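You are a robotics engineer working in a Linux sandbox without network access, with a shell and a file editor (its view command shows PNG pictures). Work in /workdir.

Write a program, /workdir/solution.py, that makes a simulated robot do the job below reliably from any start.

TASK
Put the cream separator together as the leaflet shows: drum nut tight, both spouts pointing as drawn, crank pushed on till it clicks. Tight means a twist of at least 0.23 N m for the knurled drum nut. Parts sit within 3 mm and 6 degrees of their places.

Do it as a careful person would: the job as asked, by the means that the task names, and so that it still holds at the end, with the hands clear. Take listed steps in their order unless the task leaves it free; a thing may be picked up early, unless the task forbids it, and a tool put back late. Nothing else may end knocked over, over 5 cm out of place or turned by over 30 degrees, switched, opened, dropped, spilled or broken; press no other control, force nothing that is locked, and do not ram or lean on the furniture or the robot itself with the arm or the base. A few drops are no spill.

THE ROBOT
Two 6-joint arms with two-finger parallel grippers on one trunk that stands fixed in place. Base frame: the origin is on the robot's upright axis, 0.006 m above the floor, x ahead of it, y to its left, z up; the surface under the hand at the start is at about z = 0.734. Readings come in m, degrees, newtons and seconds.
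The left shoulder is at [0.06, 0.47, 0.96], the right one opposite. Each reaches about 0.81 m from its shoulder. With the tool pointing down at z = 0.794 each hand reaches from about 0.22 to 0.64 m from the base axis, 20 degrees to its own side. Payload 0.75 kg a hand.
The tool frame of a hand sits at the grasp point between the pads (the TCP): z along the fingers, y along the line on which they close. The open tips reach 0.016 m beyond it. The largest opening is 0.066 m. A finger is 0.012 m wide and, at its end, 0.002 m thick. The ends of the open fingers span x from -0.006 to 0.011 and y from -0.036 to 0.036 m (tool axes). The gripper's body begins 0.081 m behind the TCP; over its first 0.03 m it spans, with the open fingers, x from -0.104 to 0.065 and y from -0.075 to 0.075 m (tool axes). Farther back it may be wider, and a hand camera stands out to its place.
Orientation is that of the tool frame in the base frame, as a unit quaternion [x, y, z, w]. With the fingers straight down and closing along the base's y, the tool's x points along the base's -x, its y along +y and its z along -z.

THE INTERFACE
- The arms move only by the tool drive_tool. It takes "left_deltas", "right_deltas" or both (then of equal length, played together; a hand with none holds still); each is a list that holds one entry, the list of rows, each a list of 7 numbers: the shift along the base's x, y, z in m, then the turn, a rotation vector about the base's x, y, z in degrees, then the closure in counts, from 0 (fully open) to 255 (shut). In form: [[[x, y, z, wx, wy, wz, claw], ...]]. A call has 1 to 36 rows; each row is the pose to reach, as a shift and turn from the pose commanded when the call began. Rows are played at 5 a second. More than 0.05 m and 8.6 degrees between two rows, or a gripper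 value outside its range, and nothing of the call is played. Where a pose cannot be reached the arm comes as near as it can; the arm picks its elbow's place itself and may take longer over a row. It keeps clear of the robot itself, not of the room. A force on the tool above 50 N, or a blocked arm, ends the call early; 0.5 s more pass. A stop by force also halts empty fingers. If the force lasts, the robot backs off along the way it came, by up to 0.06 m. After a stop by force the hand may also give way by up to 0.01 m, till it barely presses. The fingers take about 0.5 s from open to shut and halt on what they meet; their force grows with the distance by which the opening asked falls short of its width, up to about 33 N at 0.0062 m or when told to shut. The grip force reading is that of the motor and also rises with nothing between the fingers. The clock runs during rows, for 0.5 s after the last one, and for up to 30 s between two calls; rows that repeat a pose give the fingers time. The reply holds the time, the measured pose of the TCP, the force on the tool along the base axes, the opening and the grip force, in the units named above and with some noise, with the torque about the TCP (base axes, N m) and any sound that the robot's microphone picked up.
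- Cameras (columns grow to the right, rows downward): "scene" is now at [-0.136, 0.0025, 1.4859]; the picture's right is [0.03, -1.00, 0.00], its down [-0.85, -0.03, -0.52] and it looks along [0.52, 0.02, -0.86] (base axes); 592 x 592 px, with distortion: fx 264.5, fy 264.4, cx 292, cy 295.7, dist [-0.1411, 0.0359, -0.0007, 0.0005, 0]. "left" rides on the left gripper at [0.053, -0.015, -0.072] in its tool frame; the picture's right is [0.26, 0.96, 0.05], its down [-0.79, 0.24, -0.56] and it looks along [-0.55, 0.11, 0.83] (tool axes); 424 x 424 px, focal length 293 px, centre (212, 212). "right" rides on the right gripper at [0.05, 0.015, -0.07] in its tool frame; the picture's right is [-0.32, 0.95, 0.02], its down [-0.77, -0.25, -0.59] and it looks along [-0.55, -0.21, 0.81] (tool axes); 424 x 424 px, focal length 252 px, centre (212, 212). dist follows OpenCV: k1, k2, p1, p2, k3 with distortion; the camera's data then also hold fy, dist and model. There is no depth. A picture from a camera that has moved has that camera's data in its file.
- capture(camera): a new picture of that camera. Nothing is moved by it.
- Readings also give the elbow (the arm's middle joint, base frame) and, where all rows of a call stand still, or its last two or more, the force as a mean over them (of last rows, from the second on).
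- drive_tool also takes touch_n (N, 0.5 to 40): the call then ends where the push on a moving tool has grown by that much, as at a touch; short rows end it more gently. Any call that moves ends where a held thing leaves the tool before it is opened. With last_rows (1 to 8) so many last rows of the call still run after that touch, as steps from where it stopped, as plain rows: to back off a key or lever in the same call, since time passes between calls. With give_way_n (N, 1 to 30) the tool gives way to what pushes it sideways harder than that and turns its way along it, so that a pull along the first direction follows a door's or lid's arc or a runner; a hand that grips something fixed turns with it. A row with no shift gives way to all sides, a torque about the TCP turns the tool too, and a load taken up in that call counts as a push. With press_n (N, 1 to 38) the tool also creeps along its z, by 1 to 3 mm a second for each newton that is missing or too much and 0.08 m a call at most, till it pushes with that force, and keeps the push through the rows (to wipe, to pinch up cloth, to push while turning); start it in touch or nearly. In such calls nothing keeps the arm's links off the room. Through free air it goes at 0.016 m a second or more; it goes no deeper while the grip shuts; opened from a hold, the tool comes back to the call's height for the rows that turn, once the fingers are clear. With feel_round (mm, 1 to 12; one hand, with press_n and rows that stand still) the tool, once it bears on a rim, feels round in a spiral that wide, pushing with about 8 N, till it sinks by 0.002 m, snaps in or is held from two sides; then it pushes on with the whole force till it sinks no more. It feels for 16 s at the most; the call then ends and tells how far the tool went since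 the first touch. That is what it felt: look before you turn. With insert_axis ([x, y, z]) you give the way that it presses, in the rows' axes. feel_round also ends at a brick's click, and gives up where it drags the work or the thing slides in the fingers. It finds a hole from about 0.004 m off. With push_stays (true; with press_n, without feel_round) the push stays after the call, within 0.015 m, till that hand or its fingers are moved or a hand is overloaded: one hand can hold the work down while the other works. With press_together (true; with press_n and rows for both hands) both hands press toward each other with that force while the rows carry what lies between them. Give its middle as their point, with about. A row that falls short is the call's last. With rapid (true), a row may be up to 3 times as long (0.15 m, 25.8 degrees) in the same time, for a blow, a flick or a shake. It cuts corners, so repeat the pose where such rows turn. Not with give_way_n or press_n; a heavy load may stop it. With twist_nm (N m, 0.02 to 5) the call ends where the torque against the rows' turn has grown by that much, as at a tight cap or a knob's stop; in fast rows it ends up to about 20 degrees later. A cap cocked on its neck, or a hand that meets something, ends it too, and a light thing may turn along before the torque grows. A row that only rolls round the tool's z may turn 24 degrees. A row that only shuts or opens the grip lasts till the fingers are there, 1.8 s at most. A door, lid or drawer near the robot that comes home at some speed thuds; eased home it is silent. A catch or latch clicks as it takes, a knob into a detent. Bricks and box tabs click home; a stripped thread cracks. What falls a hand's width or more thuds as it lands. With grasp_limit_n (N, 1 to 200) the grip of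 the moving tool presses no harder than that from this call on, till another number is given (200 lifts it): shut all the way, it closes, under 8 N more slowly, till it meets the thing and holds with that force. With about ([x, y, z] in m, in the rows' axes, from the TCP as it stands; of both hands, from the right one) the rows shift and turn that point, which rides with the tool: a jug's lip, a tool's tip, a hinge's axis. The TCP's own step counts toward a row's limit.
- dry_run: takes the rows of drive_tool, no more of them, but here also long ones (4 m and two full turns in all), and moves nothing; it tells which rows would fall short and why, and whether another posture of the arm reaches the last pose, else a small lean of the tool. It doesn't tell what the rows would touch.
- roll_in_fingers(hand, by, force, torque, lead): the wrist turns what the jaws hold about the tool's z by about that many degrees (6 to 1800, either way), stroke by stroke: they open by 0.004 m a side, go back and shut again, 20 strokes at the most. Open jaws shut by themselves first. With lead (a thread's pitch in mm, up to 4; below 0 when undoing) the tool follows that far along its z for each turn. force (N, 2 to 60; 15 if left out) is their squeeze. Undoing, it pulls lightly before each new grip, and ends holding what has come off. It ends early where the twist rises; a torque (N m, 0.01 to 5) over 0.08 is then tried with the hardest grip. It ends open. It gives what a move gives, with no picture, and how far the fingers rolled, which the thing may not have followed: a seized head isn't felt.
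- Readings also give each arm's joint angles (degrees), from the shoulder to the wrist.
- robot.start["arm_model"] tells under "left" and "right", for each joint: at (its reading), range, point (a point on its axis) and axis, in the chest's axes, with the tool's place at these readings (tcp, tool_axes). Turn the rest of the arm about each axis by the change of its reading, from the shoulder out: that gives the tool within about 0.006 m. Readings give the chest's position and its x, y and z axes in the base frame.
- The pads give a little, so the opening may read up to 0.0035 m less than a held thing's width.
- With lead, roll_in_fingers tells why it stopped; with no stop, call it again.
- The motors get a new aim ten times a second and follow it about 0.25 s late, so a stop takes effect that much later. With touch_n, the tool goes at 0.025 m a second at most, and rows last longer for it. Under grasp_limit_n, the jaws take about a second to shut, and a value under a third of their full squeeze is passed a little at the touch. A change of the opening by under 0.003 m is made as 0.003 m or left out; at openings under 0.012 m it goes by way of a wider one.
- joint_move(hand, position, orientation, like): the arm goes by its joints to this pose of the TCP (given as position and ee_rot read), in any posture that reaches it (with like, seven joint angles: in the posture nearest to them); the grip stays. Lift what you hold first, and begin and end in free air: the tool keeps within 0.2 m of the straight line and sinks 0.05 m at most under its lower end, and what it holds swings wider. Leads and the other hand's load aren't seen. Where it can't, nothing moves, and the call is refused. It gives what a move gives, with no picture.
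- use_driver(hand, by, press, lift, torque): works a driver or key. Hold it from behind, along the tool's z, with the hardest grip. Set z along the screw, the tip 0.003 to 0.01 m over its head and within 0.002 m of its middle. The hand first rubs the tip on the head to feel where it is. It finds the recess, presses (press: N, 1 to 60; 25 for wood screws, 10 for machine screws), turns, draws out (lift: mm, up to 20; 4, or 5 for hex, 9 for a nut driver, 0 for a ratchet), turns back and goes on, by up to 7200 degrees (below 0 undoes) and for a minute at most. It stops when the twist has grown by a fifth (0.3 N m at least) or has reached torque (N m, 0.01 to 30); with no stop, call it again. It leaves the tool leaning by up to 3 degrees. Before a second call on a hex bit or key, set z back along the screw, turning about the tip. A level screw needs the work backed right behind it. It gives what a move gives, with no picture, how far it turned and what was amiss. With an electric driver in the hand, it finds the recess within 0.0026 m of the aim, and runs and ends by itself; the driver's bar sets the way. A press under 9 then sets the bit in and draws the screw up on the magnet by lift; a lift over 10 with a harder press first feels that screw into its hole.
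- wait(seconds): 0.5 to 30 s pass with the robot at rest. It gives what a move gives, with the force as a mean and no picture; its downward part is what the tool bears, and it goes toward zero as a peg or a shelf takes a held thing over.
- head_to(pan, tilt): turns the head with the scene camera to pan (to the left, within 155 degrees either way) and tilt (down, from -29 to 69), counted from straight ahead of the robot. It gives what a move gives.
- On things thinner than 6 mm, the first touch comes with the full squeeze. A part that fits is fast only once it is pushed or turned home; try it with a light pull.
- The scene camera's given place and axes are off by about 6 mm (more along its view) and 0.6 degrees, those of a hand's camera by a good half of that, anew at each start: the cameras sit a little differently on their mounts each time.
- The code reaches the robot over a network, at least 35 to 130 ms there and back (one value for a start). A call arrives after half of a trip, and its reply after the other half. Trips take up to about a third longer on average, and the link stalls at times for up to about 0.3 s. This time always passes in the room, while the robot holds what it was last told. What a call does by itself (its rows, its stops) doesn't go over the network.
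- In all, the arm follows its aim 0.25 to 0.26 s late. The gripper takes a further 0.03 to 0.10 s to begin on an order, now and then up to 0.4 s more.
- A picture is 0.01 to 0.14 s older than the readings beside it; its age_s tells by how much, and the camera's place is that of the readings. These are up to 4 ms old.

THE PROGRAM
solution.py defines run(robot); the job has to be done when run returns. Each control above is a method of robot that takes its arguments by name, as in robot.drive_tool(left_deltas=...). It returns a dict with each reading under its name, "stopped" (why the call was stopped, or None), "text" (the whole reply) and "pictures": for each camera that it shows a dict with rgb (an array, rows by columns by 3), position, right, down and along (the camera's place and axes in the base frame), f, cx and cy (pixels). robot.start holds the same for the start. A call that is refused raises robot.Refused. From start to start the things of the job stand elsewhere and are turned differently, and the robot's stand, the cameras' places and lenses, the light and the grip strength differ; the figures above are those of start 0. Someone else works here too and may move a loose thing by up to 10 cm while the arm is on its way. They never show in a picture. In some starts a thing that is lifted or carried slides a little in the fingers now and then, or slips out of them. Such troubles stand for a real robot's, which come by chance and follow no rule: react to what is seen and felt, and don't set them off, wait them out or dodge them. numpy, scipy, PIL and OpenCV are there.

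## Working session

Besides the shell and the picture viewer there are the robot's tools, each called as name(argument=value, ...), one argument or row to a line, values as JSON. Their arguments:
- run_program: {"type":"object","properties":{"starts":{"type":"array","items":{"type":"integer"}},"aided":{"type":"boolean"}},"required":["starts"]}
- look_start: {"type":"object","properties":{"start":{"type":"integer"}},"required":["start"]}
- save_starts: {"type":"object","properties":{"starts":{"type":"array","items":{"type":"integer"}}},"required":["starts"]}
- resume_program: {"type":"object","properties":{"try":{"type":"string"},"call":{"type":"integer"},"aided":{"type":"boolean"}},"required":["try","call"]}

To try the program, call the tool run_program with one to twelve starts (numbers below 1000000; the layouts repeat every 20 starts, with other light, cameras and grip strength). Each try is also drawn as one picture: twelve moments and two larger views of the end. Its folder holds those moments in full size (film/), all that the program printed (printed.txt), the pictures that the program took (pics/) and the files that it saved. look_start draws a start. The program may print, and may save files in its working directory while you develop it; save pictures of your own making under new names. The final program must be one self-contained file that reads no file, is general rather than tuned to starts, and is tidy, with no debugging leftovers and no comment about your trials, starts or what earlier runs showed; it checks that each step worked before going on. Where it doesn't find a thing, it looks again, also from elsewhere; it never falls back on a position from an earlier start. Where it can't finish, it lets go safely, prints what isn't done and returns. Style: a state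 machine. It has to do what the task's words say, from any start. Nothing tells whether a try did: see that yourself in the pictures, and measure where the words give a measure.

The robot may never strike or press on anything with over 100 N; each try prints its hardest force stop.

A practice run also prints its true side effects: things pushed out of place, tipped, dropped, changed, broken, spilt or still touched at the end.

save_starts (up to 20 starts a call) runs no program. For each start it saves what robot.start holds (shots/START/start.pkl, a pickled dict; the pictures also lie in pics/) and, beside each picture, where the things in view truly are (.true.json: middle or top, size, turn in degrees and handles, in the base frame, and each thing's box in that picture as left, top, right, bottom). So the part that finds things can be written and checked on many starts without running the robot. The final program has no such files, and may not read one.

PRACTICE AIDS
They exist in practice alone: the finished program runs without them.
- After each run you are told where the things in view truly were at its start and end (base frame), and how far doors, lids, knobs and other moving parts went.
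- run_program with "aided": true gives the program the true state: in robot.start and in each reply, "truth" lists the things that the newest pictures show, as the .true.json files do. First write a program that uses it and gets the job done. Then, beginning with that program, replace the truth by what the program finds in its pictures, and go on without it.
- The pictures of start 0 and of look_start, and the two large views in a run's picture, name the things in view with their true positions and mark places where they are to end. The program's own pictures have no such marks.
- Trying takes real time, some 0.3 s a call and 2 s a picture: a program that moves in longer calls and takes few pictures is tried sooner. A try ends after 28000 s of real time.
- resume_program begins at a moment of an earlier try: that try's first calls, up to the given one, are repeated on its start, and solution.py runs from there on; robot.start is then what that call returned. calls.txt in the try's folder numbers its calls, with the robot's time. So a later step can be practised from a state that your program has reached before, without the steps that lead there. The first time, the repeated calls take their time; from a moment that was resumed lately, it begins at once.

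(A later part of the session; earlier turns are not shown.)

```bash
cd /workdir && cat src/e_world.py
```

```text
# ---------------------------------------------------------------- what is known of the room

def doubt(shift_mm, turn_degrees):
    """Standard deviations of a pose; each argument is one number, or one for each axis."""
    return np.r_[np.broadcast_to(shift_mm, 3) * MM, np.radians(np.broadcast_to(turn_degrees, 3))] + 1e-7


ON_TABLE = doubt((20, 20, 0), (0, 0, 20))
ROUGH_CAMERA, STEADY_CAMERA = doubt(1.0, 0.3), doubt(0.3, 0.08)
SURE = 0.3  # the agreement with the pictures above which a part counts as found


class World:
    """The parts, their common scale, the table's height and the arms' errors, all fitted to the pictures."""

    def __init__(self, arms):
        self.arms = arms
        self.parts = []
        self.scale, self.table = 1.0, 0.74
        self.span = (-np.inf, np.inf)  # to either side of the body: the room that is known to be free of walls

    def one(self, kind):
        return next((part for part in self.parts if part.kind == kind), None)

    def laid(self, kind, xy, yaw=0.0):
        height = self.table + RESTS_AT.get(kind, 0) * MM * self.scale
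        return Part(kind, Pose([xy[0], xy[1], height], turn(Z, yaw)), self.scale)

    def fit(self, views, loose, reaches, fixed=(), calibrate=False, hiding=None):
        """Moves the loose parts ({part: doubt}) and the cameras till the outlines lie on the edges.
        Returns, for each part, how many of its samples are visible and how many of those found an edge."""
        parts, hiding = [*loose, *fixed], self.parts if hiding is None else hiding
        moved = np.zeros(6 * len(loose))
        shared = 36 if calibrate else 0
        size = shared + 6 * len(loose)
        sigma = np.concatenate([Arm.DOUBT, Arm.DOUBT, [0.05, 0.02]] * calibrate + [*loose.values(), []])
        for reach in reaches:
            wanted = np.concatenate([-self.arms[0].errors, -self.arms[1].errors, [0, 0]] * calibrate + [-moved])
            terms = [self.terms(view, parts, hiding, len(loose), shared, reach) for view in views]
            left = [term[2] for term in terms]
            for _ in range(4):
                normal, right, own = np.diag(sigma ** -2.0), wanted / sigma ** 2, []
                for view, (lens, rest, offset, weight, _), residual in zip(views, terms, left):
                    w = weight / (1 + (residual / (0.3 * reach)) ** 2) ** 2
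                    cross = (lens.T * w) @ rest
                    solved = np.linalg.solve((lens.T * w) @ lens + np.diag(view.doubt ** -2.0),
                                             np.c_[lens.T @ (w * offset) + (view.anchor - view.nudge) / view.doubt ** 2, cross])
                    normal = normal + (rest.T * w) @ rest - cross.T @ solved[:, 1:]
                    right = right + rest.T @ (w * offset) - cross.T @ solved[:, 0]
                    own.append(solved)
                step = np.linalg.solve(normal, right) if size else right
                nudges = [solved[:, 0] - solved[:, 1:] @ step for solved in own]
                left = [term[2] - term[0] @ nudge - term[1] @ step for term, nudge in zip(terms, nudges)]
            if calibrate:
                self.recalibrate(step[:shared])
            moved += step[shared:]
            for part, move in zip(loose, step[shared:].reshape(-1, 6)):
                part.pose = part.pose.turned(spin(move[3:])).shifted(move[:3])
            for view, nudge in zip(views, nudges):
                view.nudge = view.nudge + nudge
                view.locate()
        tally = np.zeros((len(parts), 2))
        for view, (_, _, _, weight, owner), residual in zip(views, terms, left):
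            found = weight * (abs(residual) < 0.9)
            view.match = found.sum() / (len(found) + 10)
            np.add.at(tally, owner, np.c_[np.ones(len(found)), found])
        return dict(zip(parts, tally))

    def terms(self, view, parts, hiding, count, shared, reach):
        """One view's edge offsets, and their derivatives by its camera's pose and by all other unknowns."""
        points, pixels, normals, owner = view.outline(parts, hiding)
        offset, weight = view.edges(pixels, normals, reach) if len(points) else (np.zeros(0), np.zeros(0))
        pull = view.pull(points, normals)
        lens = -np.c_[pull, np.cross(points - view.pose.p, pull)]
        rest = np.zeros((len(points), shared + 6 * count))
        origin = np.array([part.pose.p for part in parts])[owner]
        rows = np.flatnonzero(owner < count)
        rest[rows[:, None], shared + 6 * owner[rows, None] + np.arange(6)] = np.c_[pull, np.cross(points - origin, pull)][rows]
        if shared:
            k = 17 * self.arms.index(view.arm)
            rest[:, k:k + 17] = lens @ view.arm.eye_jacobian(view.q)
            rest[:, 34] = (pull * (points - origin * [1, 1, 0] - Z * self.table)).sum(1)
            rest[:, 35] = pull[:, 2]
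        return lens, rest, offset, weight, owner

    def recalibrate(self, step):
        for k, arm in enumerate(self.arms):
            arm.errors = arm.errors + step[17 * k:17 * k + 17]
        self.scale *= 1 + step[34]
        for part in self.parts:
            part.scale = self.scale
            part.pose = part.pose.shifted(Z * (step[35] + step[34] * (part.pose.p[2] - self.table)))
        self.table += step[35]

    def find_body(self, views, guess):
        """Calibrates both arms on the bolted body, which the scene camera has placed roughly."""
        body = self.laid("body", guess)
        self.parts, body.place = [body], "machine"
        body.solids = SHAPES["body"][:1]
        views = [view for view in views if view.shows(view.project(body.point([(0, 0, 40), (0, 0, 130)]))).all()]
        for width in (44, 14):
            shifts = [self.slide(view, body, width) for view in views]
            self.absorb(views, body, shifts)
        self.fit(views, {body: ON_TABLE}, (6, 5, 4), calibrate=True)
        body.solids = SHAPES["body"]
        turned = [body.at(Pose(body.pose.p, turn(Z, yaw))) for yaw in np.arange(-45, 45, 1.5)]
        body.pose = turned[np.argmax(self.agreement(views, turned, 1.5))].pose
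        self.fit(views, {body: ON_TABLE}, (6, 5, 4, 3, 3, 2, 2), calibrate=True)
        return views

    def slide(self, view, body, width):
        """Where the body's foot and top lie in the picture: its outline is tried at all shifts up to width."""
        _, pixels, normals, _ = view.outline([body], spacing=7)
        field = view.grain(width / 20 + 0.5)
        marks = view.project(body.point([(0, 0, 30), (0, 0, 170)]))
        pivot = marks.mean(0)
        steps = np.linspace(-width, width, 37)
        shifts = np.stack(np.meshgrid(steps, steps), -1).reshape(-1, 1, 2).astype(np.float32)
        best = (-1, marks)
        for zoom in 1 + width / 600 * np.linspace(-1, 1, 5):
            for cant in width / 12 * np.linspace(-1, 1, 3):
                R = turn(Z, cant)[:2, :2]
                moved = ((pixels - pivot) @ R.T * zoom + pivot).astype(np.float32)
                score = sample(field, moved + shifts).reshape(len(shifts), -1) @ doubled(normals @ R.T).ravel().astype(np.float32)
                if score.max() > best[0]:
                    best = (score.max(), (marks - pivot) @ R.T * zoom + pivot + shifts[score.argmax()])
        return best[1]

    def absorb(self, views, body, marks):
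        """Explains where the body's foot and top were seen by the arms' errors and the body's place."""
        sigma = np.r_[Arm.DOUBT, Arm.DOUBT, 0.04, 0.01, 0.02, 0.02]
        for tolerance in (30, 15, 8, 4, 3, 3):
            points = np.repeat(body.point([(0, 0, 30), (0, 0, 170)]), 2, axis=0)
            normal = np.diag(sigma ** -2.0)
            right = -np.r_[self.arms[0].errors, self.arms[1].errors, self.scale - 1, 0, 0, 0] / sigma ** 2
            for view, seen in zip(views, marks):
                pull = view.pull(points, np.tile(np.eye(2), (2, 1)))
                rows, k = np.zeros((4, 38)), 17 * self.arms.index(view.arm)
                rows[:, k:k + 17] = -np.c_[pull, np.cross(points - view.pose.p, pull)] @ view.arm.eye_jacobian(view.q)
                rows[:, 34:] = np.c_[pull[:, 2] * (points[:, 2] - self.table), pull[:, 2], pull[:, :2]]
                miss = (seen - view.project(points[::2])).ravel()
                weight = 0.25 / (1 + (miss @ miss) / (2 * tolerance ** 2)) ** 2
                normal, right = normal + weight * rows.T @ rows, right + weight * rows.T @ miss
            step = np.linalg.solve(normal, right)
            self.recalibrate(step)
            body.pose = body.pose.shifted([step[36], step[37], 0])
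            for view in views:
                view.locate()

    def agreement(self, views, candidates, blur, others=()):
        """For each candidate, how well the pictures' edges run along its outline (0 by chance, 1 at best)."""
        total = np.zeros((len(candidates), 2))
        for view in views:
            field = view.grain(blur)
            for k, part in enumerate(candidates):
                _, pixels, normals, _ = view.outline([part], others, 5)
                if len(pixels):
                    total[k] += (sample(field, pixels[None])[0] * doubled(normals)).sum(), len(pixels)
        return total[:, 0] / (total[:, 1] + 10)

    def find(self, kind, views, centre, span, count=1):
        """Looks for parts of this kind on the table within span of centre, and enters those that it is sure of."""
        x, y = np.meshgrid(*(c + np.arange(-s, s, 4 * MM) for c, s in zip(centre, span)), indexing="ij")
        places = np.c_[x.ravel(), y.ravel(), np.zeros(x.size)]
        model = self.laid(kind, (0, 0))
        if kind == "crank":
            score, turns = self.crank_votes(views, model, places, x.shape)
        else:
            tall = [part for part in self.parts if part.solids[0].radius > 0.05 or part.place == "hand"]
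            votes = sum(view.votes(model, places, tall) for view in views)
            score, turns = votes[:, 0] / (votes[:, 1] + 0.3), np.broadcast_to(np.eye(3), (x.size, 3, 3))
        for part in self.parts:
            if part.place == "table" and part.kind in FOOTPRINT:
                score[np.linalg.norm(places[:, :2] - part.pose.p[:2], axis=1) < self.spacing(kind, part.kind)] = 0
        grid = score.reshape(x.shape).astype(np.float32)
        peaks = np.flatnonzero((grid == cv2.dilate(grid, np.ones((7, 7)))) & (grid > 0.5 * grid.max()))
        peaks = peaks[np.argsort(-score[peaks])][:count + 5]
        tried = [model.at(Pose(model.pose.p + places[k], turns[k])) for k in peaks]
        tried = sorted(((self.settle(part, views), k, part) for k, part in enumerate(tried)), reverse=True)
        note(kind="find", what=kind, tried=[(round(m, 2), np.round(p.pose.p[:2], 3)) for m, _, p in tried])
        found = []
        for merit, _, part in tried:
            apart = all(np.linalg.norm(part.pose.p - other.pose.p) > self.spacing(kind, kind) for other in found)
            if merit > SURE and apart and len(found) < count:
                found.append(part)
        self.parts += found
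        return found

    def spacing(self, a, b):
        return (FOOTPRINT.get(a, 10) + FOOTPRINT.get(b, 10) - 12) * MM * self.scale

    def crank_votes(self, views, model, places, shape):
        """Matches the crank's dark footprint, on either face and at any turn, against the table seen from above."""
        points = places + model.pose.p
        layers = []
        for view in views:
            pixels, sight = view.project(points), view.pose.p - points
            seen = view.shows(pixels) & (unit(sight)[:, 2] > 0.5)
            if seen.any():
                light = np.log(sample(view.tones, pixels.reshape(*shape, 2))[..., 1:].sum(2).ravel())
                layers.append([(light - np.median(light[seen])) * seen, seen] * unit(sight)[:, 2] ** 4)
        total, weight = np.sum(layers, axis=0) if layers else np.zeros((2, len(places)))
        dark = np.clip(-total / (weight + 1e-3), 0, 0.5).reshape(shape).astype(np.float32)
        cells = np.c_[np.mgrid[-34:35, -34:35].reshape(2, -1).T, np.zeros(69 * 69)] * 4 * MM
        turns = np.array([turn(Z, yaw) @ turn(X, flip) for yaw in range(0, 360, 6) for flip in (0, 180)])
        scores = []
        for R in turns:
            gap = model.at(Pose(R=R)).distance(cells).reshape(69, 69)
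            inside, border = gap < MM, (gap > 4 * MM) & (gap < 11 * MM)
            scores.append(cv2.filter2D(dark, -1, inside / inside.sum() - border / border.sum()).ravel())
        return np.max(scores, axis=0), turns[np.argmax(scores, axis=0)]

    def best_views(self, part, views, count=5):
        sizes = [len(view.outline([part], self.parts, 8)[0]) for view in views]
        return [views[k] for k in np.argsort(sizes)[::-1][:count] if sizes[k]]

    def settle(self, part, views):
        """Fits a part that stands on the table to the pictures that show it best; returns its agreement."""
        views = [copy(view) for view in self.best_views(part, views)]
        if not views:
            return 0.0
        if part.kind in SPOUTS:
            part.solids = SHAPES[part.kind][:1]
        self.fit(views, {part: ON_TABLE}, (6, 4, 3))
        if part.kind in SPOUTS:
            pipes = [part.at(Pose(part.pose.p, turn(Z, yaw))) for yaw in range(0, 360, 3)]
            for pipe in pipes:
                pipe.solids = pipe.solids[1:]
            part.pose, part.solids = pipes[np.argmax(self.agreement(views, pipes, 2.0, [part]))].pose, SHAPES[part.kind]
            self.fit(views, {part: ON_TABLE}, (6, 4, 3))
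        return self.agreement(views, [part], 0.7, self.parts)[0] * self.likeness(part, views)

    def likeness(self, part, views):
        """1 where the pictures show the part's colour on its surface, less the more they differ from it."""
        points, tones = part.surface(0.006), []
        for view in views:
            seen = points[view.shows(view.project(points))]
            for other in {part, *self.parts}:
                seen = seen[~other.hides(seen, view.pose.p)]
            if len(seen):
                tones += list(2 * np.log(sample(view.tones, view.project(seen)[None])[0]))
        if not tones:
            return 0.0
        hue = np.median(np.array(tones) @ [[1, 0], [-1, -1], [0, 1]], axis=0)
        wanted = np.array(HUES.get(part.kind, (0, 0)))
        miss = min(np.linalg.norm(hue - wanted * strength) for strength in (0.7, 1, 1.3))
        return float(np.exp(-0.5 * (max(0, miss - 0.2) / 0.15) ** 2))

    def add_holders(self, views):
        """Enters what the parts rest on, and the plug in its stand."""
        discs = [part for part in self.parts if part.kind == "disc"]
        if len(discs) > 4:
            places = np.array([disc.pose.p[:2] for disc in discs])
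            along = np.linalg.svd(places - places.mean(0))[2][0]
            self.parts += [self.laid("board", places.mean(0), heading(along) + 90)] + [self.laid("peg", p) for p in places]
        if self.one("ring"):
            crosses = [self.laid("cross", self.one("ring").pose.p, yaw) for yaw in range(0, 90, 15)]
            near = self.best_views(crosses[0], views, 3)
            for cross in crosses:
                self.fit(near, {cross: ON_TABLE}, (6, 4, 3), [self.one("ring")])
            self.parts.append(crosses[np.argmax(self.agreement(near, crosses, 0.7, self.parts))])
        if self.one("stand"):
            plug = self.laid("plug", self.one("stand").pose.p)
            self.parts.append(plug)
            self.fit(self.best_views(plug, views), {plug: doubt(0.5, (3, 3, 0))}, (5, 3), [self.one("stand")])

    def machine(self):
        return [part for part in self.parts if part.place == "machine"]

    def track(self, part, views, sigma, guesses, fixed=(), allowed=lambda pose: True):
        """Fits one part from the most promising of the guessed poses; returns its agreement with the pictures."""
        others = [other for other in self.parts if other is not part and np.linalg.norm(other.middle - part.middle) < 0.3]
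        still = [view.frozen() for view in views]
        results = [(-1.0, guesses[0])]
        for guess in guesses:
            part.pose = guess
            self.fit(still, {part: sigma}, (4, 3, 2), hiding=others)
            if allowed(part.pose):
                results.append((self.agreement(still, [part], 0.7, others)[0], part.pose))
        merit, part.pose = max(results, key=lambda result: result[0])
        if fixed and merit > 0:
            self.fit(views, {part: sigma}, (3, 2), fixed, hiding=others)
            merit = self.agreement(views, [part], 0.7, others)[0]
        note(kind="track", part=part, views=views, merits=[merit] + [result[0] for result in results[1:]], guess=guesses[0])
        return merit

    def scatter(self, part, views, frame, sigma, count=4):
        """The part's pose, and the few others that suit the pictures best among many random moves in this frame."""
        outlines = []
        for view in views:
            points, _, normals, _ = view.outline([part], self.parts, 7)
            if len(points):
                outlines.append((view, frame.local(points).astype(np.float32), doubled(normals).ravel().astype(np.float32)))

        def merits(moves, blur):
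            total, turns = np.zeros(len(moves)), Rotation.from_rotvec(moves[:, 3:]).as_matrix()
            for view, points, normals in outlines:
                lens = view.pose.inv() @ frame
                c = (lens.R @ turns).astype(np.float32) @ points.T + lens(moves[:, :3]).astype(np.float32)[..., None]
                pixels = (c[:, :2] * view.focal / np.maximum(c[:, 2:], 0.01)).transpose(0, 2, 1) + view.centre.astype(np.float32)
                total += sample(view.grain(blur), pixels).reshape(len(moves), -1) @ normals
            return total

        random = np.random.default_rng(0)
        moves = random.normal(size=(5000, 6)) * sigma * random.uniform(0.2, 1, (5000, 1))
        moves = moves[np.argsort(-merits(moves, 3.0))[:24]]
        for blur, size in ((2.5, 1.2), (2.0, 0.8), (1.5, 0.5), (1.0, 0.3)):
            steps = random.normal(size=(len(moves), 60, 6)) * np.minimum(sigma, doubt(size, 1.5 * size))
            tried = moves[:, None] + steps * np.linspace(0, 1, 60)[:, None] ** 0.5
            scores = merits(tried.reshape(-1, 6), blur).reshape(len(moves), -1)
            moves = tried[np.arange(len(moves)), scores.argmax(1)]
        poses = [part.pose]
        for move in moves[np.argsort(-scores.max(1))]:
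            pose = frame @ Pose(move[:3], spin(move[3:])) @ frame.inv() @ part.pose
            if all(np.linalg.norm(pose.p - other.p) > MM or angle(pose.axis, other.axis) > 2 for other in poses):
                poses.append(pose)
        return poses[:count + 1]
```

```bash
cd /workdir && cat src/f_plan.py src/h_job.py
```

```text
# ---------------------------------------------------------------- planning

# How a part is held, in mm of its own frame: the radius of the wall that is pinched (0: held across), the width
# between the pads, the heights between which they bear, the height of the lowest fingertip, the wall's flare.
Grip = namedtuple("Grip", "wall width band tips flare", defaults=(0,))
GRIPS = {
    "ring": Grip(35.3, 7.3, (0, 4), -3.5),
    "carrier": Grip(0, 21.2, (19, 63), 40),
    "disc": Grip(0, 58, (0, 3), -8.5),
    "top disc": Grip(0, 29.6, (19, 30), 19.3),
    "cover": Grip(0, 37.2, (68, 78), 68.8),
    "nut": Grip(0, 30.6, (0, 13), 2.5),
    "milk spout": Grip(59.6, 4.7, (50, 70), 54),
    "cream spout": Grip(59.6, 4.7, (26, 56), 39),
    "chamber": Grip(60.1, 3.8, (10, 42), 25),
    "float": Grip(0, 48, (0, 20.5), 9),
    "tank": Grip(97.6, 2.4, (46, 93), 70, 8),
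    "plug": Grip(0, 24.2, (88, 105), 86),
}
LEANS = (0, 15, 25, 35, 45, 55, -30, -45, -60)
APPROACH, LIFT = 0.055, 0.045
Plan = namedtuple("Plan", "cost arm hold source target")  # hold: the tool in the part's frame; two poses of the part


def holds(part):
    """The tool's poses in the part's frame in which it can hold it, each with its lean from upright."""
    grip, size = GRIPS[part.kind], MM * part.scale
    pad = np.array(list(product(np.linspace(-6, 11.5, 15), [0], np.arange(-14, 16.1, 0.5)))) * MM
    for lean, side in product(LEANS, (1, -1) if grip.wall else (1,)):
        tool = Pose(R=turn(Y, 180 - lean))
        tool = tool.shifted(Z * (grip.tips * size - tool(pad)[:, 2].min()))
        points = tool(pad)
        bearing = points[(points[:, 2] > grip.band[0] * size) & (points[:, 2] < grip.band[1] * size)].mean(0)
        yield lean, tool.turned(turn(X, -side * grip.flare), bearing).shifted([-bearing[0], side * grip.wall * size, 0])


def gape(part):
    """The opening with which the fingers come to a part and leave it."""
    return min(WIDEST, GRIPS[part.kind].width * MM * part.scale + 0.014)


def backed(tool, distance=APPROACH):
    return tool.shifted(-tool.axis * distance)


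class Planner:
    """Chooses hands, grips, viewpoints and ways that keep clear of everything."""

    def __init__(self, world):
        self.world = world
        self.stand = Part("robot", Pose(), 1.0)

    def other(self, arm):
        return self.world.arms[arm is self.world.arms[0]]

    def gaps(self, centres, radii, parts):
        gap = centres[:, 2] - self.world.table
        for part in (self.stand, *parts):
            gap = np.minimum(gap, part.distance(centres))
        return gap - radii

    def standing(self, but=None):
        return [part for part in self.world.parts if part.place != "hand" and part is not but]

    def crowding(self, arm, postures, opening, parts):
        """What it costs to come near things in these postures; infinite where something would be touched."""
        cost = 0.0
        for q in postures:
            centres, radii = arm.spheres(q, opening)
            gap = self.gaps(centres, radii, parts)
            if gap.min() < 0 or not self.indoors(centres):
                return np.inf
            near = np.maximum(0, 1 - gap / (0.006 + radii / 2)) ** 2
            cost += near[radii < 0.005].max() + 2 * near[radii >= 0.005].max()
        return cost

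    def indoors(self, points):
        sideways = self.world.one("body").pose.local(points)[:, 1]
        return self.world.span[0] < sideways.min() and sideways.max() < self.world.span[1]

    def transfer(self, part, source, target, rise, arms, keyed):
        """The cheapest way for one hand to take the part at source and lower it from rise above target."""
        spins = [Pose(R=turn(Z, yaw)) for yaw in range(0, 360, 10)]
        ways = [(arm, lean, hold) for arm in arms for lean, hold in holds(part)]
        others = self.standing(part)

        @lru_cache(None)
        def postures(way, k, end):
            arm, _, hold = ways[way]
            tool = (source, target)[end] @ spins[k] @ hold
            if np.linalg.norm(backed(tool, arm.links[2]).p - arm.shoulder) > arm.links[:2].sum() + 0.01:
                return None
            return [arm.joints(pose) for pose in (tool, backed(tool), tool.shifted(Z * (LIFT, rise)[end]))]

        def strain(way, k, end):
            arm, lean, _ = ways[way]
            if postures(way, k, end) is None:
                return np.inf
            return max(map(arm.strain, postures(way, k, end))) + 0.15 * ((lean - 10) / 35) ** 2 + 0.05 * postures(way, k, end)[0][5] ** 2

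        @lru_cache(None)
        def crowding(way, k, end):
            return self.crowding(ways[way][0], postures(way, k, end)[:2], gape(part), others + [part.at((source, target)[end])])

        strains = np.array([[[strain(way, k, end) for k in range(len(spins))] for way in range(len(ways))] for end in (0, 1)])
        costs = strains[0][:, :, None] + strains[1][:, None] + (np.where(np.eye(len(spins)), 0, np.inf) if keyed else 0)
        best = Plan(np.inf, None, None, None, None)
        for way, j, k in zip(*np.unravel_index(np.argsort(costs, axis=None), costs.shape)):
            if costs[way, j, k] >= best.cost:
                break
            cost = costs[way, j, k] + crowding(way, j, 0)
            if cost < best.cost and cost + crowding(way, k, 1) < best.cost:
                best = Plan(cost + crowding(way, k, 1), ways[way][0], ways[way][2], source @ spins[j], target @ spins[k])
        return best

    def clearance(self, arm, q):
        centres, radii = arm.spheres(q, arm.opening)
        if arm.load:
            points = arm.load.at(arm.tool(q) @ arm.hold).surface(0.02)
            centres, radii = np.vstack([centres, points]), np.r_[radii, np.full(len(points), 0.003)]
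        return min(self.gaps(centres, radii, self.standing()).min(), self.apart(arm, centres, radii) - 0.02)

    def apart(self, arm, centres, radii):
        """The distance of these spheres from the other arm and its load."""
        other = self.other(arm)
        theirs, sizes = other.spheres(other.q, other.opening)
        gap = (cdist(centres, theirs) - sizes).min(1)
        return ((np.minimum(gap, other.load.distance(centres, 0.2)) if other.load else gap) - radii).min()

    def route(self, arm, goal):
        """Postures through which the arm gets to the goal without touching anything, or None."""
        def exits(q):
            tool = arm.tool(q)
            inward = unit((arm.shoulder - tool.p) * [1, 1, 0])
            moved = [arm.joints(tool.shifted(Z * up + inward * back)) for up, back in
                     product((0, 0.025, 0.06, 0.13, 0.22, 0.32), (0, 0.04, 0.14, 0.25)) if up or back]
            return [q] + [p for p in moved if arm.strain(p) < np.inf and self.clearance(arm, p) > 0.018]

        first = exits(arm.q)
        nodes = first + exits(goal)
        ends = [(q, self.clearance(arm, q) - 0.002) for q in (arm.q, goal)]

        @lru_cache(None)
        def clear(i, j):
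            steps = np.linspace(nodes[i], nodes[j], int(arm.way(nodes[i], nodes[j]) / 0.015) + 2)[1:-1]
            return all(self.clearance(arm, q) > min(0.018, *(gap + 0.1 * arm.way(q, end) for end, gap in ends))
                       for q in [*steps[2::5], *steps])

        chains = [list(dict.fromkeys([0, i, j, len(first)])) for i in range(len(first)) for j in range(len(first), len(nodes))]
        chains.sort(key=lambda chain: sum(arm.way(nodes[i], nodes[j]) + 0.03 for i, j in zip(chain, chain[1:])))
        for chain in chains:
            if all(clear(i, j) for i, j in zip(chain, chain[1:])):
                return [nodes[k] for k in chain[1:]]
        return None

    def viewpoint(self, arm, points, distance, dip, avoid=()):
        """A posture from which the arm's camera sees most of the points, from elsewhere than the eyes to avoid."""
        target, other = points.mean(0), self.other(arm)
        theirs, sizes = other.spheres(other.q, other.opening)
        options = []
        for swing, steeper, farther in product(range(-60, 61, 20), (-12, 0, 12, 25), (1, 1.25, 1.6, 2.1)):
            tool = arm.gaze(target, heading(target - arm.shoulder) + swing, min(dip + steeper, 85), distance * farther)
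            eye, q = tool(arm.mount.p), arm.joints(tool)
            stale = sum(max(0, 1 - angle(eye - target, old - target) / 35) for old in avoid)
            options.append((arm.strain(q) + (swing / 120) ** 2 + (steeper / 40) ** 2 + 2 * (farther - 1) + 2 * stale, q, eye))
        best = (np.inf, None)
        for cost, q, eye in sorted(options, key=lambda option: option[0]):
            if cost >= best[0]:
                break
            centres, radii = arm.spheres(q, WIDEST)
            if self.clearance(arm, q) > 0.025 and self.apart(arm, centres, radii) > 0.08 and self.indoors(centres):
                rays, to = unit(points - eye), theirs - eye
                hidden = ((to ** 2).sum(1) - (rays @ to.T) ** 2 < sizes ** 2).any(1)
                for part in self.standing():
                    hidden |= part.hides(points, eye)
                best = min(best, (cost + 4 * hidden.mean(), q), key=lambda option: option[0])
        return best[1]


# ---------------------------------------------------------------- the job

STEPS = ["ring", "carrier", *["disc"] * 8, "top disc", "cover", "nut", *SPOUTS, "chamber", "float", "tank", "plug", "crank"]
# Heights over the table in mm: where a part's underside ends up, and where its close fit begins.
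SEATS = {"ring": (133.4, 138.4), "carrier": (138.4, 226.3), "disc": (141.3, 189.4), "top disc": (141.3, 189.4),
         "cover": (137.4, 156), "nut": (215.4, 226.3), "milk spout": (117.6, 128), "cream spout": (180.6, 188),
         "chamber": (229.6, 237), "float": (232.6, 240), "tank": (264.6, 272), "plug": (270, 300)}
DISC_PITCH = 2.9
BOSS = 138.4


class Job:
    """The state machine. Each state is a method that returns the next one."""

    def __init__(self, robot):
        self.robot = robot
        self.arms = [Arm(robot, side) for side in ("left", "right")]
        self.world = World(self.arms)
        self.planner = Planner(self.world)
        self.done = 0
        self.part = self.plan = None
        self.bearings = {"milk spout": 90, "cream spout": 180}

    def run(self, state):
        while state:
            note(kind="state", job=self, state=state.__name__)
            state = state()

    # ---- means

    @property
    def arm(self):
        return self.plan.arm

    def picture(self, arm):
        view = View(arm, self.robot.capture(camera=arm.side)["pictures"][arm.side])
        other = self.planner.other(arm)
        view.blank(*other.spheres(other.q, other.opening))
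        return view

    def travel(self, arm, goal):
        other = self.planner.other(arm)
        in_the_way = self.planner.apart(arm, *arm.spheres(goal, WIDEST)) < 0.07
        route = None if in_the_way else self.planner.route(arm, goal)
        if route is None and not other.load and other.way(other.q, other.rest()) > 0.05:
            self.travel(other, other.rest())
            route = self.planner.route(arm, goal)
        if route is None:
            raise Stopped("no free way")
        arm.sweep(route, 0.025 if arm.load else 0.04)

    def look(self, arm, part, distance, dip, avoid=()):
        """A list with a picture of the part by this hand's camera, empty if it cannot get one."""
        q = self.planner.viewpoint(arm, part.surface(part.solids[0].radius / 2), distance, dip, [view.pose.p for view in avoid])
        if q is None:
            return []
        if arm.way(arm.q, q) > 0.03:
            self.travel(arm, q)
        if arm.claw:
            arm.fingers(WIDEST)
        return [self.picture(arm)]

    def seat(self, kind):
        body = self.world.one("body")
        height = SEATS[kind][0] + (DISC_PITCH * STEPS[:self.done].count("disc") if "disc" in kind else 0)
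        return Pose(body.point((0, 0, height)), body.pose.R @ turn(Z, self.bearings.get(kind, 0)))

    def headroom(self, seat):
        """How far over its seat a part hovers clear of the machine."""
        return max(part.surface()[:, 2].max() for part in self.world.machine()) + 0.02 - seat.p[2]

    # ---- states

    def survey(self):
        world = self.world
        for arm in self.arms:
            arm.reset(arm.rest())
        self.robot.head_to(pan=0, tilt=48)
        overview = Overview(self.robot.capture(camera="scene")["pictures"]["scene"])
        centre = np.r_[overview.body(world.table), world.table + 0.1]
        views = []
        for arm in self.arms:
            for tool in survey_poses(arm, centre):
                arm.sweep([arm.inverse(tool)], 0.045)
                views.append(self.picture(arm))
            arm.sweep([arm.rest()], 0.045)
        world.find_body(views, centre)
        body = world.one("body")
        for view in views:
            view.locate()
        for kinds in (["tank", *SPOUTS, "chamber", "ring", "float"], ["disc", "cover"], ["carrier", "stand", "nut", "top disc", "crank"]):
            for kind in kinds:
                world.find(kind, views, (0.51, body.pose.p[1]), (0.34, 0.7), STEPS.count(kind) or 1)
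            world.fit(views, {part: ON_TABLE for part in world.parts}, (6, 4, 3, 2), calibrate=True)
            for view in views:
                view.doubt = STEADY_CAMERA
        world.add_holders(views)
        sideways = body.pose.local([part.pose.p for part in world.parts] + [arm.tool().p for arm in self.arms])[:, 1]
        world.span = (sideways.min() - 0.14, sideways.max() + 0.14)
        leaflet = Part("leaflet", overview.leaflet(world.table, 1.03), 1.0)
        world.parts.append(leaflet)
        drawing = Part("float", Pose(leaflet.point((-20, -125, 45))), 1.0)
        views = self.look(self.arms[0], drawing, 0.2, 35)
        views += self.look(self.arms[0], drawing, 0.3, 45, views)
        return self.choose

    def choose(self):
        kind = STEPS[self.done]
        seat = self.seat(kind)
        parts = [part for part in self.world.parts if part.kind == kind and part.place == "table"]
        parts.sort(key=lambda part: part.pose.p[0])
        plans = [(self.planner.transfer(part, part.pose, seat.shifted(Z * self.drop(kind)), self.headroom(seat), self.arms, kind in SPOUTS), part) for part in parts[:2]]
        self.plan, self.part = min(plans, key=lambda option: option[0].cost)
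        note(kind="plan", plan=self.plan)
        self.part.pose = self.plan.source
        return self.approach

    def drop(self, kind):
        """How far over its seat a part is let go, so that the fingertips stay off the drum's base."""
        tips = self.seat(kind).p[2] + GRIPS[kind].tips * MM * self.world.scale
        return max(0.001, self.world.one("body").point((0, 0, BOSS + 1.5))[2] - tips)

    def approach(self):
        arm, part = self.arm, self.part
        if arm.claw:
            arm.fingers(WIDEST)
        self.travel(arm, arm.joints(backed(part.pose @ self.plan.hold)))
        view = self.picture(arm)
        view.doubt = FIXED_CAMERA
        guesses = [part.pose.shifted([x, y, 0]) for x, y in product((0, -0.004, 0.004), repeat=2)]
        if self.world.track(part, [view], doubt((10, 10, 0.3), (0, 0, 10)), guesses) < SURE:
            return None
        return self.grasp

    def grasp(self):
        arm, part = self.arm, self.part
        tool = part.pose @ self.plan.hold
        if gape(part) < WIDEST:
            arm.fingers(gape(part))
        for distance in (0.025, 0.012, 0.005, 0):
            arm.line(backed(tool, distance))
            note(kind="miss", arm=arm, goal=backed(tool, distance))
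        arm.fingers(0)
        note(kind="miss", arm=arm, goal=tool)
        if abs(arm.opening - GRIPS[part.kind].width * MM * part.scale) > 0.005:
            return None
        arm.load, arm.hold, part.place = part, arm.tool().inv() @ part.pose, "hand"
        if not GRIPS[part.kind].wall:
            arm.hold.p[1] = 0
        arm.line(tool.shifted(Z * LIFT), 0.006)
        return self.carry

    def carry(self):
        arm, seat = self.arm, self.seat(self.part.kind)
        hover = Pose(seat.p + Z * self.headroom(seat), self.plan.target.R)
        self.travel(arm, arm.joints(hover @ self.plan.hold))
        return self.align

    def inspect(self, views):
        """Measures how the part lies in the hand, against the machine."""
        arm, part, world = self.arm, self.part, self.world
        world.fit(views, {}, (6, 4, 3), world.machine())
        tool = views[0].pose @ arm.eye().inv()
        held, pads = tool @ arm.hold, tool([0.003, 0, 0.009])
        guesses = [held.turned(turn(tool.R[:, 1], pivot), pads).shifted(-Z * sunk) for sunk, pivot in product((0, 0.003, 0.006), (0, -7, 7, -14, 14))]
        guesses += [held.turned(turn(np.cross(tool.R[:, 1], Z), droop), pads) for droop in (-8, -4, 4, 8)]
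        merit = world.track(part, views, doubt(5, 8), guesses, world.machine())
        arm.hold = arm.tool().inv() @ part.pose
        return merit

    def upright(self, place):
        """The tool's pose that holds the part level at this place."""
        R = between(self.part.pose.axis, Z) @ self.part.pose.R
        return Pose(place, self.plan.target.R if self.part.kind in SPOUTS else R) @ self.arm.hold.inv()

    def align(self):
        arm, part = self.arm, self.part
        side = self.look(self.planner.other(arm), part.at(part.pose.shifted(-Z * 0.04)), 0.25, 30)
        self.inspect([self.picture(arm)] + side)
        return self.lower

    def lower(self):
        arm, part = self.arm, self.part
        seat, drop = self.seat(part.kind), self.drop(part.kind)
        entry = max(self.world.one("body").point((0, 0, SEATS[part.kind][1]))[2] - seat.p[2], drop - 0.002)
        height = part.pose.p[2] - seat.p[2]
        if height - entry > 0.035:
            for level in np.linspace(height - 0.008, entry + 0.016, 4):
                arm.line(self.upright(seat.p + Z * level))
                note(kind="miss", arm=arm, goal=self.upright(seat.p + Z * level))
            self.inspect([self.picture(arm), self.picture(self.planner.other(arm))])
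        for level in entry + np.array([0.012, 0.008, 0.005, 0.002]):
            arm.line(self.upright(seat.p + Z * level))
            note(kind="miss", arm=arm, goal=self.upright(seat.p + Z * level))
        for level in [*np.arange(entry - 0.005, drop + 0.003, -0.015), drop]:
            arm.line(self.upright(seat.p + Z * level), 0.005, free=False)
            note(kind="miss", arm=arm, goal=self.upright(seat.p + Z * level))
            if part.pose.p[2] - seat.p[2] - level > 0.005:
                break
        return self.release

    def release(self):
        arm, part = self.arm, self.part
        arm.load, part.place = None, "loose"
        arm.fingers(gape(part))
        arm.line(backed(arm.tool()), 0.008)
        if arm.claw:
            arm.fingers(WIDEST)
        return self.verify

    def verify(self):
        part, world, seat = self.part, self.world, self.seat(self.part.kind)
        views = [self.picture(arm) for arm in self.arms]
        part.pose = seat
        world.fit(views, {}, (6, 4, 3), world.machine())
        world.track(part, views, doubt(3, 5), [seat.shifted(Z * up) for up in np.arange(0, self.headroom(seat), 0.003)], world.machine(), (4, 3, 2))
        part.place = "machine"
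        self.done += 1
        return self.choose if STEPS[self.done] != "nut" else None


def survey_poses(arm, body):
    """The tool's poses for a first look at this arm's half of the table and at the body, all well above the work."""
    side, bearing, lowest = arm.sign, heading(body - arm.shoulder), body[2] + 0.2

    def towards(target, bearing, dip, distance, cant=0):
        tool = arm.gaze(target, bearing, dip, distance, cant)
        for _ in range(20):
            wrist = backed(tool, arm.links[2]).p - arm.shoulder
            tool = tool.shifted(-unit(wrist * [1, 1, 0]) * max(0, np.linalg.norm(wrist) - 0.585))
            tool = tool.turned(between(tool.R @ arm.mount.R @ SIGHT, target - tool(arm.mount.p)), tool(arm.mount.p))
        return tool.shifted(Z * max(0, lowest - tool.p[2]))

    def table(x, aside, swing, dip):
        target = np.array([x, body[1] + aside * side, body[2] - 0.09])
        return towards(target, heading(target - arm.shoulder) + swing * side, dip, 0.42)

    def level(swing, lean):
        R = turn(Z, bearing + swing * side)
        return Pose(body - R @ X * 0.21 + Z * 0.2, R @ turn(Y, 180 - lean))

    return [table(0.36, 0.48, 0, 68), table(0.62, 0.46, 0, 60), table(body[0] + 0.14, 0.2, 25, 60),
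            towards(body, -105 * side, 50, 0.36), table(body[0] + 0.12, 0, -25, 65),
            towards(body, bearing - 15 * side, 45, 0.32, -30 * side), towards(body, bearing, 68, 0.32),
            towards(body, bearing + 15 * side, 45, 0.32, 30 * side), level(-18, 45), level(18, 30),
            towards(body, 0, 52, 0.36), table(0.33, 0, -20, 75), table(0.35, 0.24, -90, 70)]


def run(robot):
    job = Job(robot)
    job.run(job.survey)
```

```bash
cd /workdir && cat mk.py dev/harness.py dev/rp.py tv.py dev/off.py dev/t9.py
```

```text
#!/usr/bin/env python
"""mk.py [-r RUN CALL [STATE]] [-u 'expr of job,state'] [-x extra.py] : builds a development solution.py"""
import sys,glob,pickle,zlib,base64,argparse
ap=argparse.ArgumentParser();ap.add_argument('-r',nargs='+');ap.add_argument('-u');ap.add_argument('-x');ap.add_argument('-v',action='store_true');a=ap.parse_args()
s=''.join(open(f).read() for f in sorted(glob.glob('/workdir/src/*.py')))+open('/workdir/dev/harness.py').read()
if not a.v: s+='''
import builtins as _bi
_OUT=open('out.txt','w')
def print(*a):
    t=' '.join(map(str,a));_OUT.write(t+'\\n');_OUT.flush()
    if not t.startswith((' ','[')): _bi.print(t[-700:])
'''
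if a.x: s+=open(a.x).read()
if a.u: s+='\n_UNTIL = lambda job, state: %s\n'%a.u
if a.r:
    L=pickle.load(open(glob.glob('/workdir/runs/%s/log.pkl'%a.r[0])[0],'rb'));e=[e for e in L if e['kind']=='state' and e['n']==int(a.r[1])][0]
    s+='\n_RESUME = %r\n'%((e['n'],a.r[2] if len(a.r)>2 else e['state'],base64.b64encode(zlib.compress(e['snap']))),);print(e['state'],e['done'])
open('/workdir/solution.py','w').write(s);compile(s,'solution.py','exec')


# ---- development harness
import pickle as _pickle, traceback as _tb, time as _time, io as _io, base64 as _b64, zlib as _zlib
_LOG = []; _G = globals(); _SPY = [None]; _RGB = {}; _RESUME = None; _UNTIL = None; _TRUTH = {}
np.set_printoptions(linewidth=200, suppress=True, precision=1)
class _Halt(BaseException): pass
def _dumps(o):
    ids = {id(s): ('solid', k, i) for k, v in SHAPES.items() for i, s in enumerate(v)}
    ids.update({id(v): ('shape', k) for k, v in SHAPES.items()})
    class P(_pickle.Pickler):
        def persistent_id(s, x):
            if isinstance(x, type) and _G.get(x.__name__) is x: return ('class', x.__name__)
            if x is _SPY[0]: return ('robot',)
            if isinstance(x, View): return ('none',)
            return ids.get(id(x))
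    f = _io.BytesIO(); P(f).dump(o); return f.getvalue()
def _loads(b, robot=None):
    class U(_pickle.Unpickler):
        def persistent_load(s, k):
            return {'class': lambda: _G[k[1]], 'robot': lambda: robot, 'none': lambda: None, 'shape': lambda: SHAPES[k[1]], 'solid': lambda: SHAPES[k[1]][k[2]]}[k[0]]()
    return U(_io.BytesIO(b)).load()
def note(kind, **k):
    n = _SPY[0].n if _SPY[0] else 0
    if kind == 'state':
        job = k.pop('job'); k['done'] = job.done; k['snap'] = _dumps(job); _G['_JOB'] = job
        print('[%d] %s %d %s  cpu %.0f' % (n, k['state'].upper(), job.done, (STEPS + ['-'])[job.done], _time.process_time()))
        if _UNTIL and _UNTIL(job, k['state']): _LOG.append(dict(kind=kind, n=n, **k)); raise _Halt()
    elif kind == 'track':
        p = k.pop('part'); g = k.pop('guess'); w = _JOB.world
        k['views'] = [dict(n=_RGB.get(id(v.rgb), (0,))[0], side=v.arm.side, p=v.pose.p, R=v.pose.R, f=v.focal, c=v.centre, free=np.packbits(v.free)) for v in k['views']]
        k['part'] = (p.kind, p.pose.p, p.pose.R); k['parts'] = [(o.kind, o.pose.p, o.pose.R, o.place) for o in w.parts if o is not p]; k['scale'] = w.scale
        print('   track', p.kind, [v['n'] for v in k['views']], 'merit', ' '.join('%d' % (m * 100) for m in k['merits']), 'moved', (p.pose.p - g.p) * 1e3, np.degrees(rotvec(p.pose.R @ g.R.T)), 'on body', w.one('body').local(p.pose.p) * 1e3 if p.place != 'table' else '')
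    elif kind == 'miss':
        a = k.pop('arm'); g = k.pop('goal'); F = turn(Z, heading(g.p - a.shoulder))
        k['miss'] = (a.tool().p - g.p) @ F * 1e3
        print('   [%d] miss' % n, k['miss'], '%.1fdeg' % a.tool().angle(g), 'open %.1f' % (a.opening * 1e3), 'F', np.array(a.reply.get(a.side + '_mean force', a.reply[a.side + '_force'])) @ F, 'T', np.array(a.reply[a.side + '_ft_torque']).tolist())
    elif kind == 'plan':
        p = k.pop('plan')
        if p.arm: print('   plan %.2f' % p.cost, p.arm.side, 'lean %.0f' % (angle(p.hold.axis, -Z) * np.sign(-p.hold.R[2, 0] + 1e-6)), 'q', np.round(np.degrees(p.arm.joints(p.source @ p.hold))), np.round(np.degrees(p.arm.joints(p.target @ p.hold))))
        else: print('   no plan')
    elif kind == 'find': print('   find', k['what'], ' '.join('%d' % (m * 100) for m, p in k['tried'][:10 if k['what'] == 'disc' else 3]), k['tried'][0][1].tolist() if k['tried'] else '')
    elif kind not in ('call', 'start'): print('   [%d]' % n, kind, k)
    _LOG.append(dict(kind=kind, n=n, **k))
def _slim(r):
    r = dict(r); r['pictures'] = {c: {a: b for a, b in p.items() if a != 'rgb'} for c, p in r.get('pictures', {}).items()}; return r
class _Spy:
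    def __init__(s, r): s._r = r; s.start = r.start; s.Refused = r.Refused; s.n = 0
    def __getattr__(s, name):
        def call(**k):
            s.n += 1
            r = getattr(s._r, name)(**k)
            if name == 'capture':
                for p in r['pictures'].values(): _RGB[id(p['rgb'])] = (s.n, p['rgb'])
            note(kind='call', name=name, args=k, r=_slim(r))
            extra = [l for l in r['text'].split('\n') if l and not l.startswith(('time_s', 'left', 'right', 'chest', 'head'))]
            if extra and name != 'capture': print('   [%d] >>' % s.n, ' | '.join(extra)[:400])
            return r
        return call
_run = run
def run(robot):
    _LOG.clear(); spy = _SPY[0] = _Spy(robot); note(kind='start', r=_slim(robot.start)); t = _time.time()
    try:
        if _RESUME:
            spy.n = _RESUME[0]; job = _loads(_zlib.decompress(_b64.b64decode(_RESUME[2])), spy); _G['_JOB'] = job
            if '_patch' in _G: _patch(job)
            job.run(getattr(job, _RESUME[1]))
        else: _run(spy)
    except _Halt: pass
    except Exception: print(_tb.format_exc())
    _pickle.dump(_LOG, open('log.pkl', 'wb')); print('wall', round(_time.time() - t), 'cpu', round(_time.process_time()), 'calls', spy.n)
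import sys,glob,time,json,os,pickle,re
os.environ['OPENBLAS_NUM_THREADS']='1'
sys.path.insert(0,'/workdir/dev')
from lg import mont,disp
for _f in sorted(glob.glob('/workdir/src/*.py'))+['/workdir/dev/harness.py']: exec(compile(open(_f).read(),_f,'exec'))
class Run:
    def __init__(s,name):
        s.dir=sorted(glob.glob('/workdir/runs/'+name.replace(':','_start')))[-1];s.L=pickle.load(open(s.dir+'/log.pkl','rb'))
        s.calls={e['n']:e for e in s.L if e['kind']=='call'};caps=[n for n,e in s.calls.items() if e['name']=='capture']
        fs=sorted((f for f in glob.glob(s.dir+'/pics/*.png')),key=lambda f:int(os.path.basename(f).split('_')[0]));s.files=dict(zip(caps[::-1],fs[::-1]))
    def rgb(s,n): return cv2.imread(s.files[n])[...,::-1].copy()
    def of(s,kind): return [e for e in s.L if e['kind']==kind]
    def reply(s,n):
        r=dict(s.calls[n]['r'])
        if n in s.files: r['pictures']={c:dict(p,rgb=s.rgb(n)) for c,p in r['pictures'].items()}
        return r
    def job(s,n,robot=None):
        e=[e for e in s.of('state') if e['n']<=n][-1];j=_loads(e['snap'],robot);globals()['_JOB']=j;return j
    def view(s,n,job):
        side=s.calls[n]['args']['camera'];a=job.arms[side=='right'];m=max(k for k in s.calls if k<n and k not in s.files)
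        for b in job.arms: b.read(s.reply(m))
        p=s.reply(n)['pictures'][side];_RGB[id(p['rgb'])]=(n,p['rgb']);v=View(a,p);o=job.planner.other(a);v.blank(*o.spheres(o.q,o.opening));return v
    def truth(s,n,name=''):
        return [t for t in s.calls[n]['r'].get('truth',[]) if name in t['name']]
def tile(run,e,vd,size=400,zoom=1.,every=True):
    v=View.__new__(View);v.rgb=run.rgb(vd['n']);v.size=np.array(v.rgb.shape[1::-1]);v.pose=Pose(vd['p'],vd['R']);v.focal=vd['f'];v.centre=vd['c'];v.free=np.unpackbits(vd['free'])[:v.rgb[...,0].size].reshape(v.rgb.shape[:2])>0
    p=Part(e['part'][0],Pose(*e['part'][1:]),e['scale']);others=[Part(k,Pose(a,R),1 if k=='leaflet' else e['scale']) for k,a,R,pl in e['parts']]
    return paint(v,p,others,size,zoom,'%d %s %s %d'%(vd['n'],vd['side'][0],p.kind,max(e['merits'])*100),every)
def paint(v,p,others,size=400,zoom=1.,text='',every=True):
    half=np.clip((max(p.solids[0].radius,.06 if p.kind=='crank' else 0)*1.3+.025)*v.focal/max(v.pose.local(p.middle)[2],.03)/zoom,20,212);c=np.clip(v.project(p.middle),half,424-half);k=size/2/half
    M=np.array([[-k,0,size/2+k*c[0]],[0,-k,size/2+k*c[1]]]);im=cv2.warpAffine((255*(v.rgb[...,::-1]/255.)**.8).astype(np.uint8),M,(size,size),flags=cv2.INTER_CUBIC)
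    for ps,col in((others,(255,0,255)),([p],(0,255,0))) if every else ():
        if ps:
          for u in v.outline(ps,others+[p],spacing=max(2.5,7/k**.6))[1]@M[:,:2].T+M[:,2]: cv2.circle(im,tuple(map(int,np.round(u*16))),10,col,-1,cv2.LINE_AA,4)
    cv2.putText(im,text,(3,14),0,.5,(0,255,255));return im
#!/usr/bin/env python
"""tv.py cols size [-z zoom] [-b] run n n ... run n ... : draws the tracks that ended at these calls"""
import sys;sys.path.insert(0,'/workdir/dev')
from rp import *
ims=[];A=sys.argv[3:];zoom=1;every=True
while A:
    a=A.pop(0)
    if a=='-z': zoom=float(A.pop(0))
    elif a=='-b': every=not every
    elif ':' in a: R=Run(a)
    elif a[0]=='p': ims.append(disp(R.rgb(int(a[1:])),int(sys.argv[2]),a,.8,R.calls[int(a[1:])]['args']['camera']!='scene'))
    else:
        e=[e for e in R.of('track') if e['n']<=int(a)][-1];ims+=[tile(R,e,v,int(sys.argv[2]),zoom,every) for v in e['views']]
mont(ims,int(sys.argv[1]))
import sys,glob,time,json,os
os.environ['OPENBLAS_NUM_THREADS']='1'
from lg import *
def note(**k): pass
for _f in sorted(glob.glob('/workdir/src/*.py')): exec(compile(open(_f).read(),_f,'exec'))
np.set_printoptions(linewidth=200,suppress=True,precision=2)
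NAMES={'rubber sealing ring':'ring','disc carrier':'carrier','cone disc':'disc','brass top disc':'top disc','drum cover':'cover','white milk spout':'milk spout','yellow cream spout':'cream spout','float chamber':'chamber','red float':'float','milk tank':'tank'}
class Stub:
    def __init__(s,st): s.start=st
def survey(run):
    L=load(run);R=Stub(L[0]['r']);arms=[Arm(R,s) for s in('left','right')];views=[];truth={}
    for side,tag,p,e in pics(L):
        for t in e['r'].get('truth',[]): truth[t['name'],tuple(t['centre'])]=t
        if side=='scene': scene=p;continue
        a=arms[side=='right'];a.opening=e['opening'][side];a.q=np.zeros(6);v=View(a,p);v.tag=tag;views.append(v)
    for a in arms:
        vs=[v for v in views if v.arm is a and v.tag!='finger']
        if vs[0].free is not None: continue
        m=np.percentile(np.array([v.rgb.max(2) for v in vs]),75,axis=0)<70
        m=cv2.dilate(m.astype(np.uint8),np.ones((7,7)))==0;m[:3]=m[-3:]=0;m[:,:3]=m[:,-3:]=0
        for v in vs: v.free=m
    return arms,views,scene,list(truth.values())
def guess(p):
    x,y=np.meshgrid(np.arange(.8,.25,-.004),np.arange(.5,-.5,-.004),indexing='ij')
    W=np.dstack([x,y,x*0+.79]).reshape(-1,3);R=np.array([p['right'],p['down'],p['along']])
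    uv=cv2.projectPoints((W-p['position'])@R.T,np.zeros(3),np.zeros(3),np.array([[p['f'],0,p['cx']],[0,p.get('fy',p['f']),p['cy']],[0,0,1]]),np.array(p.get('dist',[0]*5),float))[0].reshape(*x.shape,2).astype(np.float32)
    f=cv2.remap(p['rgb'],uv[...,0],uv[...,1],cv2.INTER_LINEAR).astype(np.float32)
    red=np.clip(((f[...,0]-f[...,1])/(f[...,0]+f[...,1]+10)-.15)/.2,0,1)
    b=cv2.GaussianBlur(red,(0,0),10);i,j=np.unravel_index(b.argmax(),b.shape);return np.array([x[i,j],y[i,j]])
def draw(v,parts,size=424,text='',about=None,half=None,gamma=.8,spacing=5):
    if about is None: c=v.size/2-.5;k=size/v.size[0]
    else: c=v.project(about);k=size/2/(half*v.focal/v.pose.local(about)[2])
    M=np.array([[-k,0,size/2+k*c[0]],[0,-k,size/2+k*c[1]]])
    im=cv2.warpAffine((255*(v.rgb[...,::-1]/255.)**gamma).astype(np.uint8),M,(size,size),flags=cv2.INTER_CUBIC)
    if parts:
      for u in v.outline(parts,spacing=max(2,spacing/k**.5))[1]@M[:,:2].T+M[:,2]: cv2.circle(im,tuple(map(int,np.round(u*16))),12,(0,255,0),-1,cv2.LINE_AA,4)
    cv2.putText(im,text,(3,14),0,.5,(0,255,255));return im
def fmt(e): return 'shift %s tilt %s q %s eye %s %s'%(e[:3]*1e3,np.degrees(e[3:5]),np.degrees(e[5:11]),e[11:14]*1e3,np.degrees(e[14:]))
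def restore(s):
    arms,views,scene,truth=survey(f'009_start{s}');fv=[v for v in views if v.tag=='finger'];views=[v for v in views if v.tag!='finger']
    d=pickle.load(open(f'/workdir/dev/w{s}.pkl','rb'));w=World(arms);w.scale,w.table=d['s'],d['z'];w.parts=[Part(k,Pose(p,R),w.scale) for k,p,R in d['parts']]
    for a,e in zip(arms,d['err']): a.errors=e
    for v,n in zip(views,d['nudge']): v.nudge=n
    for v in views+fv: v.locate()
    return w,views,fv,truth
import off
from off import *
for s in map(int,sys.argv[1:]):
    w,views,fv,truth=restore(s);w.parts[0].place='machine';t=time.time();w.add_holders(views)
    sc=survey(f'009_start{s}')[2];lp=Overview(sc).leaflet(w.table,w.scale);w.parts.append(Part('leaflet',lp,w.scale))
    J=Job.__new__(Job);J.world=w;J.arms=w.arms;J.planner=Planner(w);J.bearings={"milk spout": 90, "cream spout": 180};out=['%.1fs'%(time.time()-t),str(w.parts[0].pose.local(lp.p))]
    for a in w.arms: a.q=a.rest();a.opening=WIDEST
    for J.done,kind in enumerate(STEPS[:-1]):
        part=[p for p in w.parts if p.kind==kind and p.place=='table'][0];seat=J.seat(kind)
        p=J.planner.transfer(part,part.pose,seat.shifted(Z*J.drop(kind)),J.headroom(seat),w.arms,kind in SPOUTS)
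        out.append('%s %s'%(kind[:5],'%s%d/%.1f'%(p.arm.side[0],round(angle(p.hold.axis,-Z)*np.sign(-p.hold.R[2,0]+1e-6)),p.cost) if p.arm else 'NONE'))
        part.pose=seat;part.place='machine'
    print(s,' '.join(out),'%.0fs'%(time.time()-t))
```

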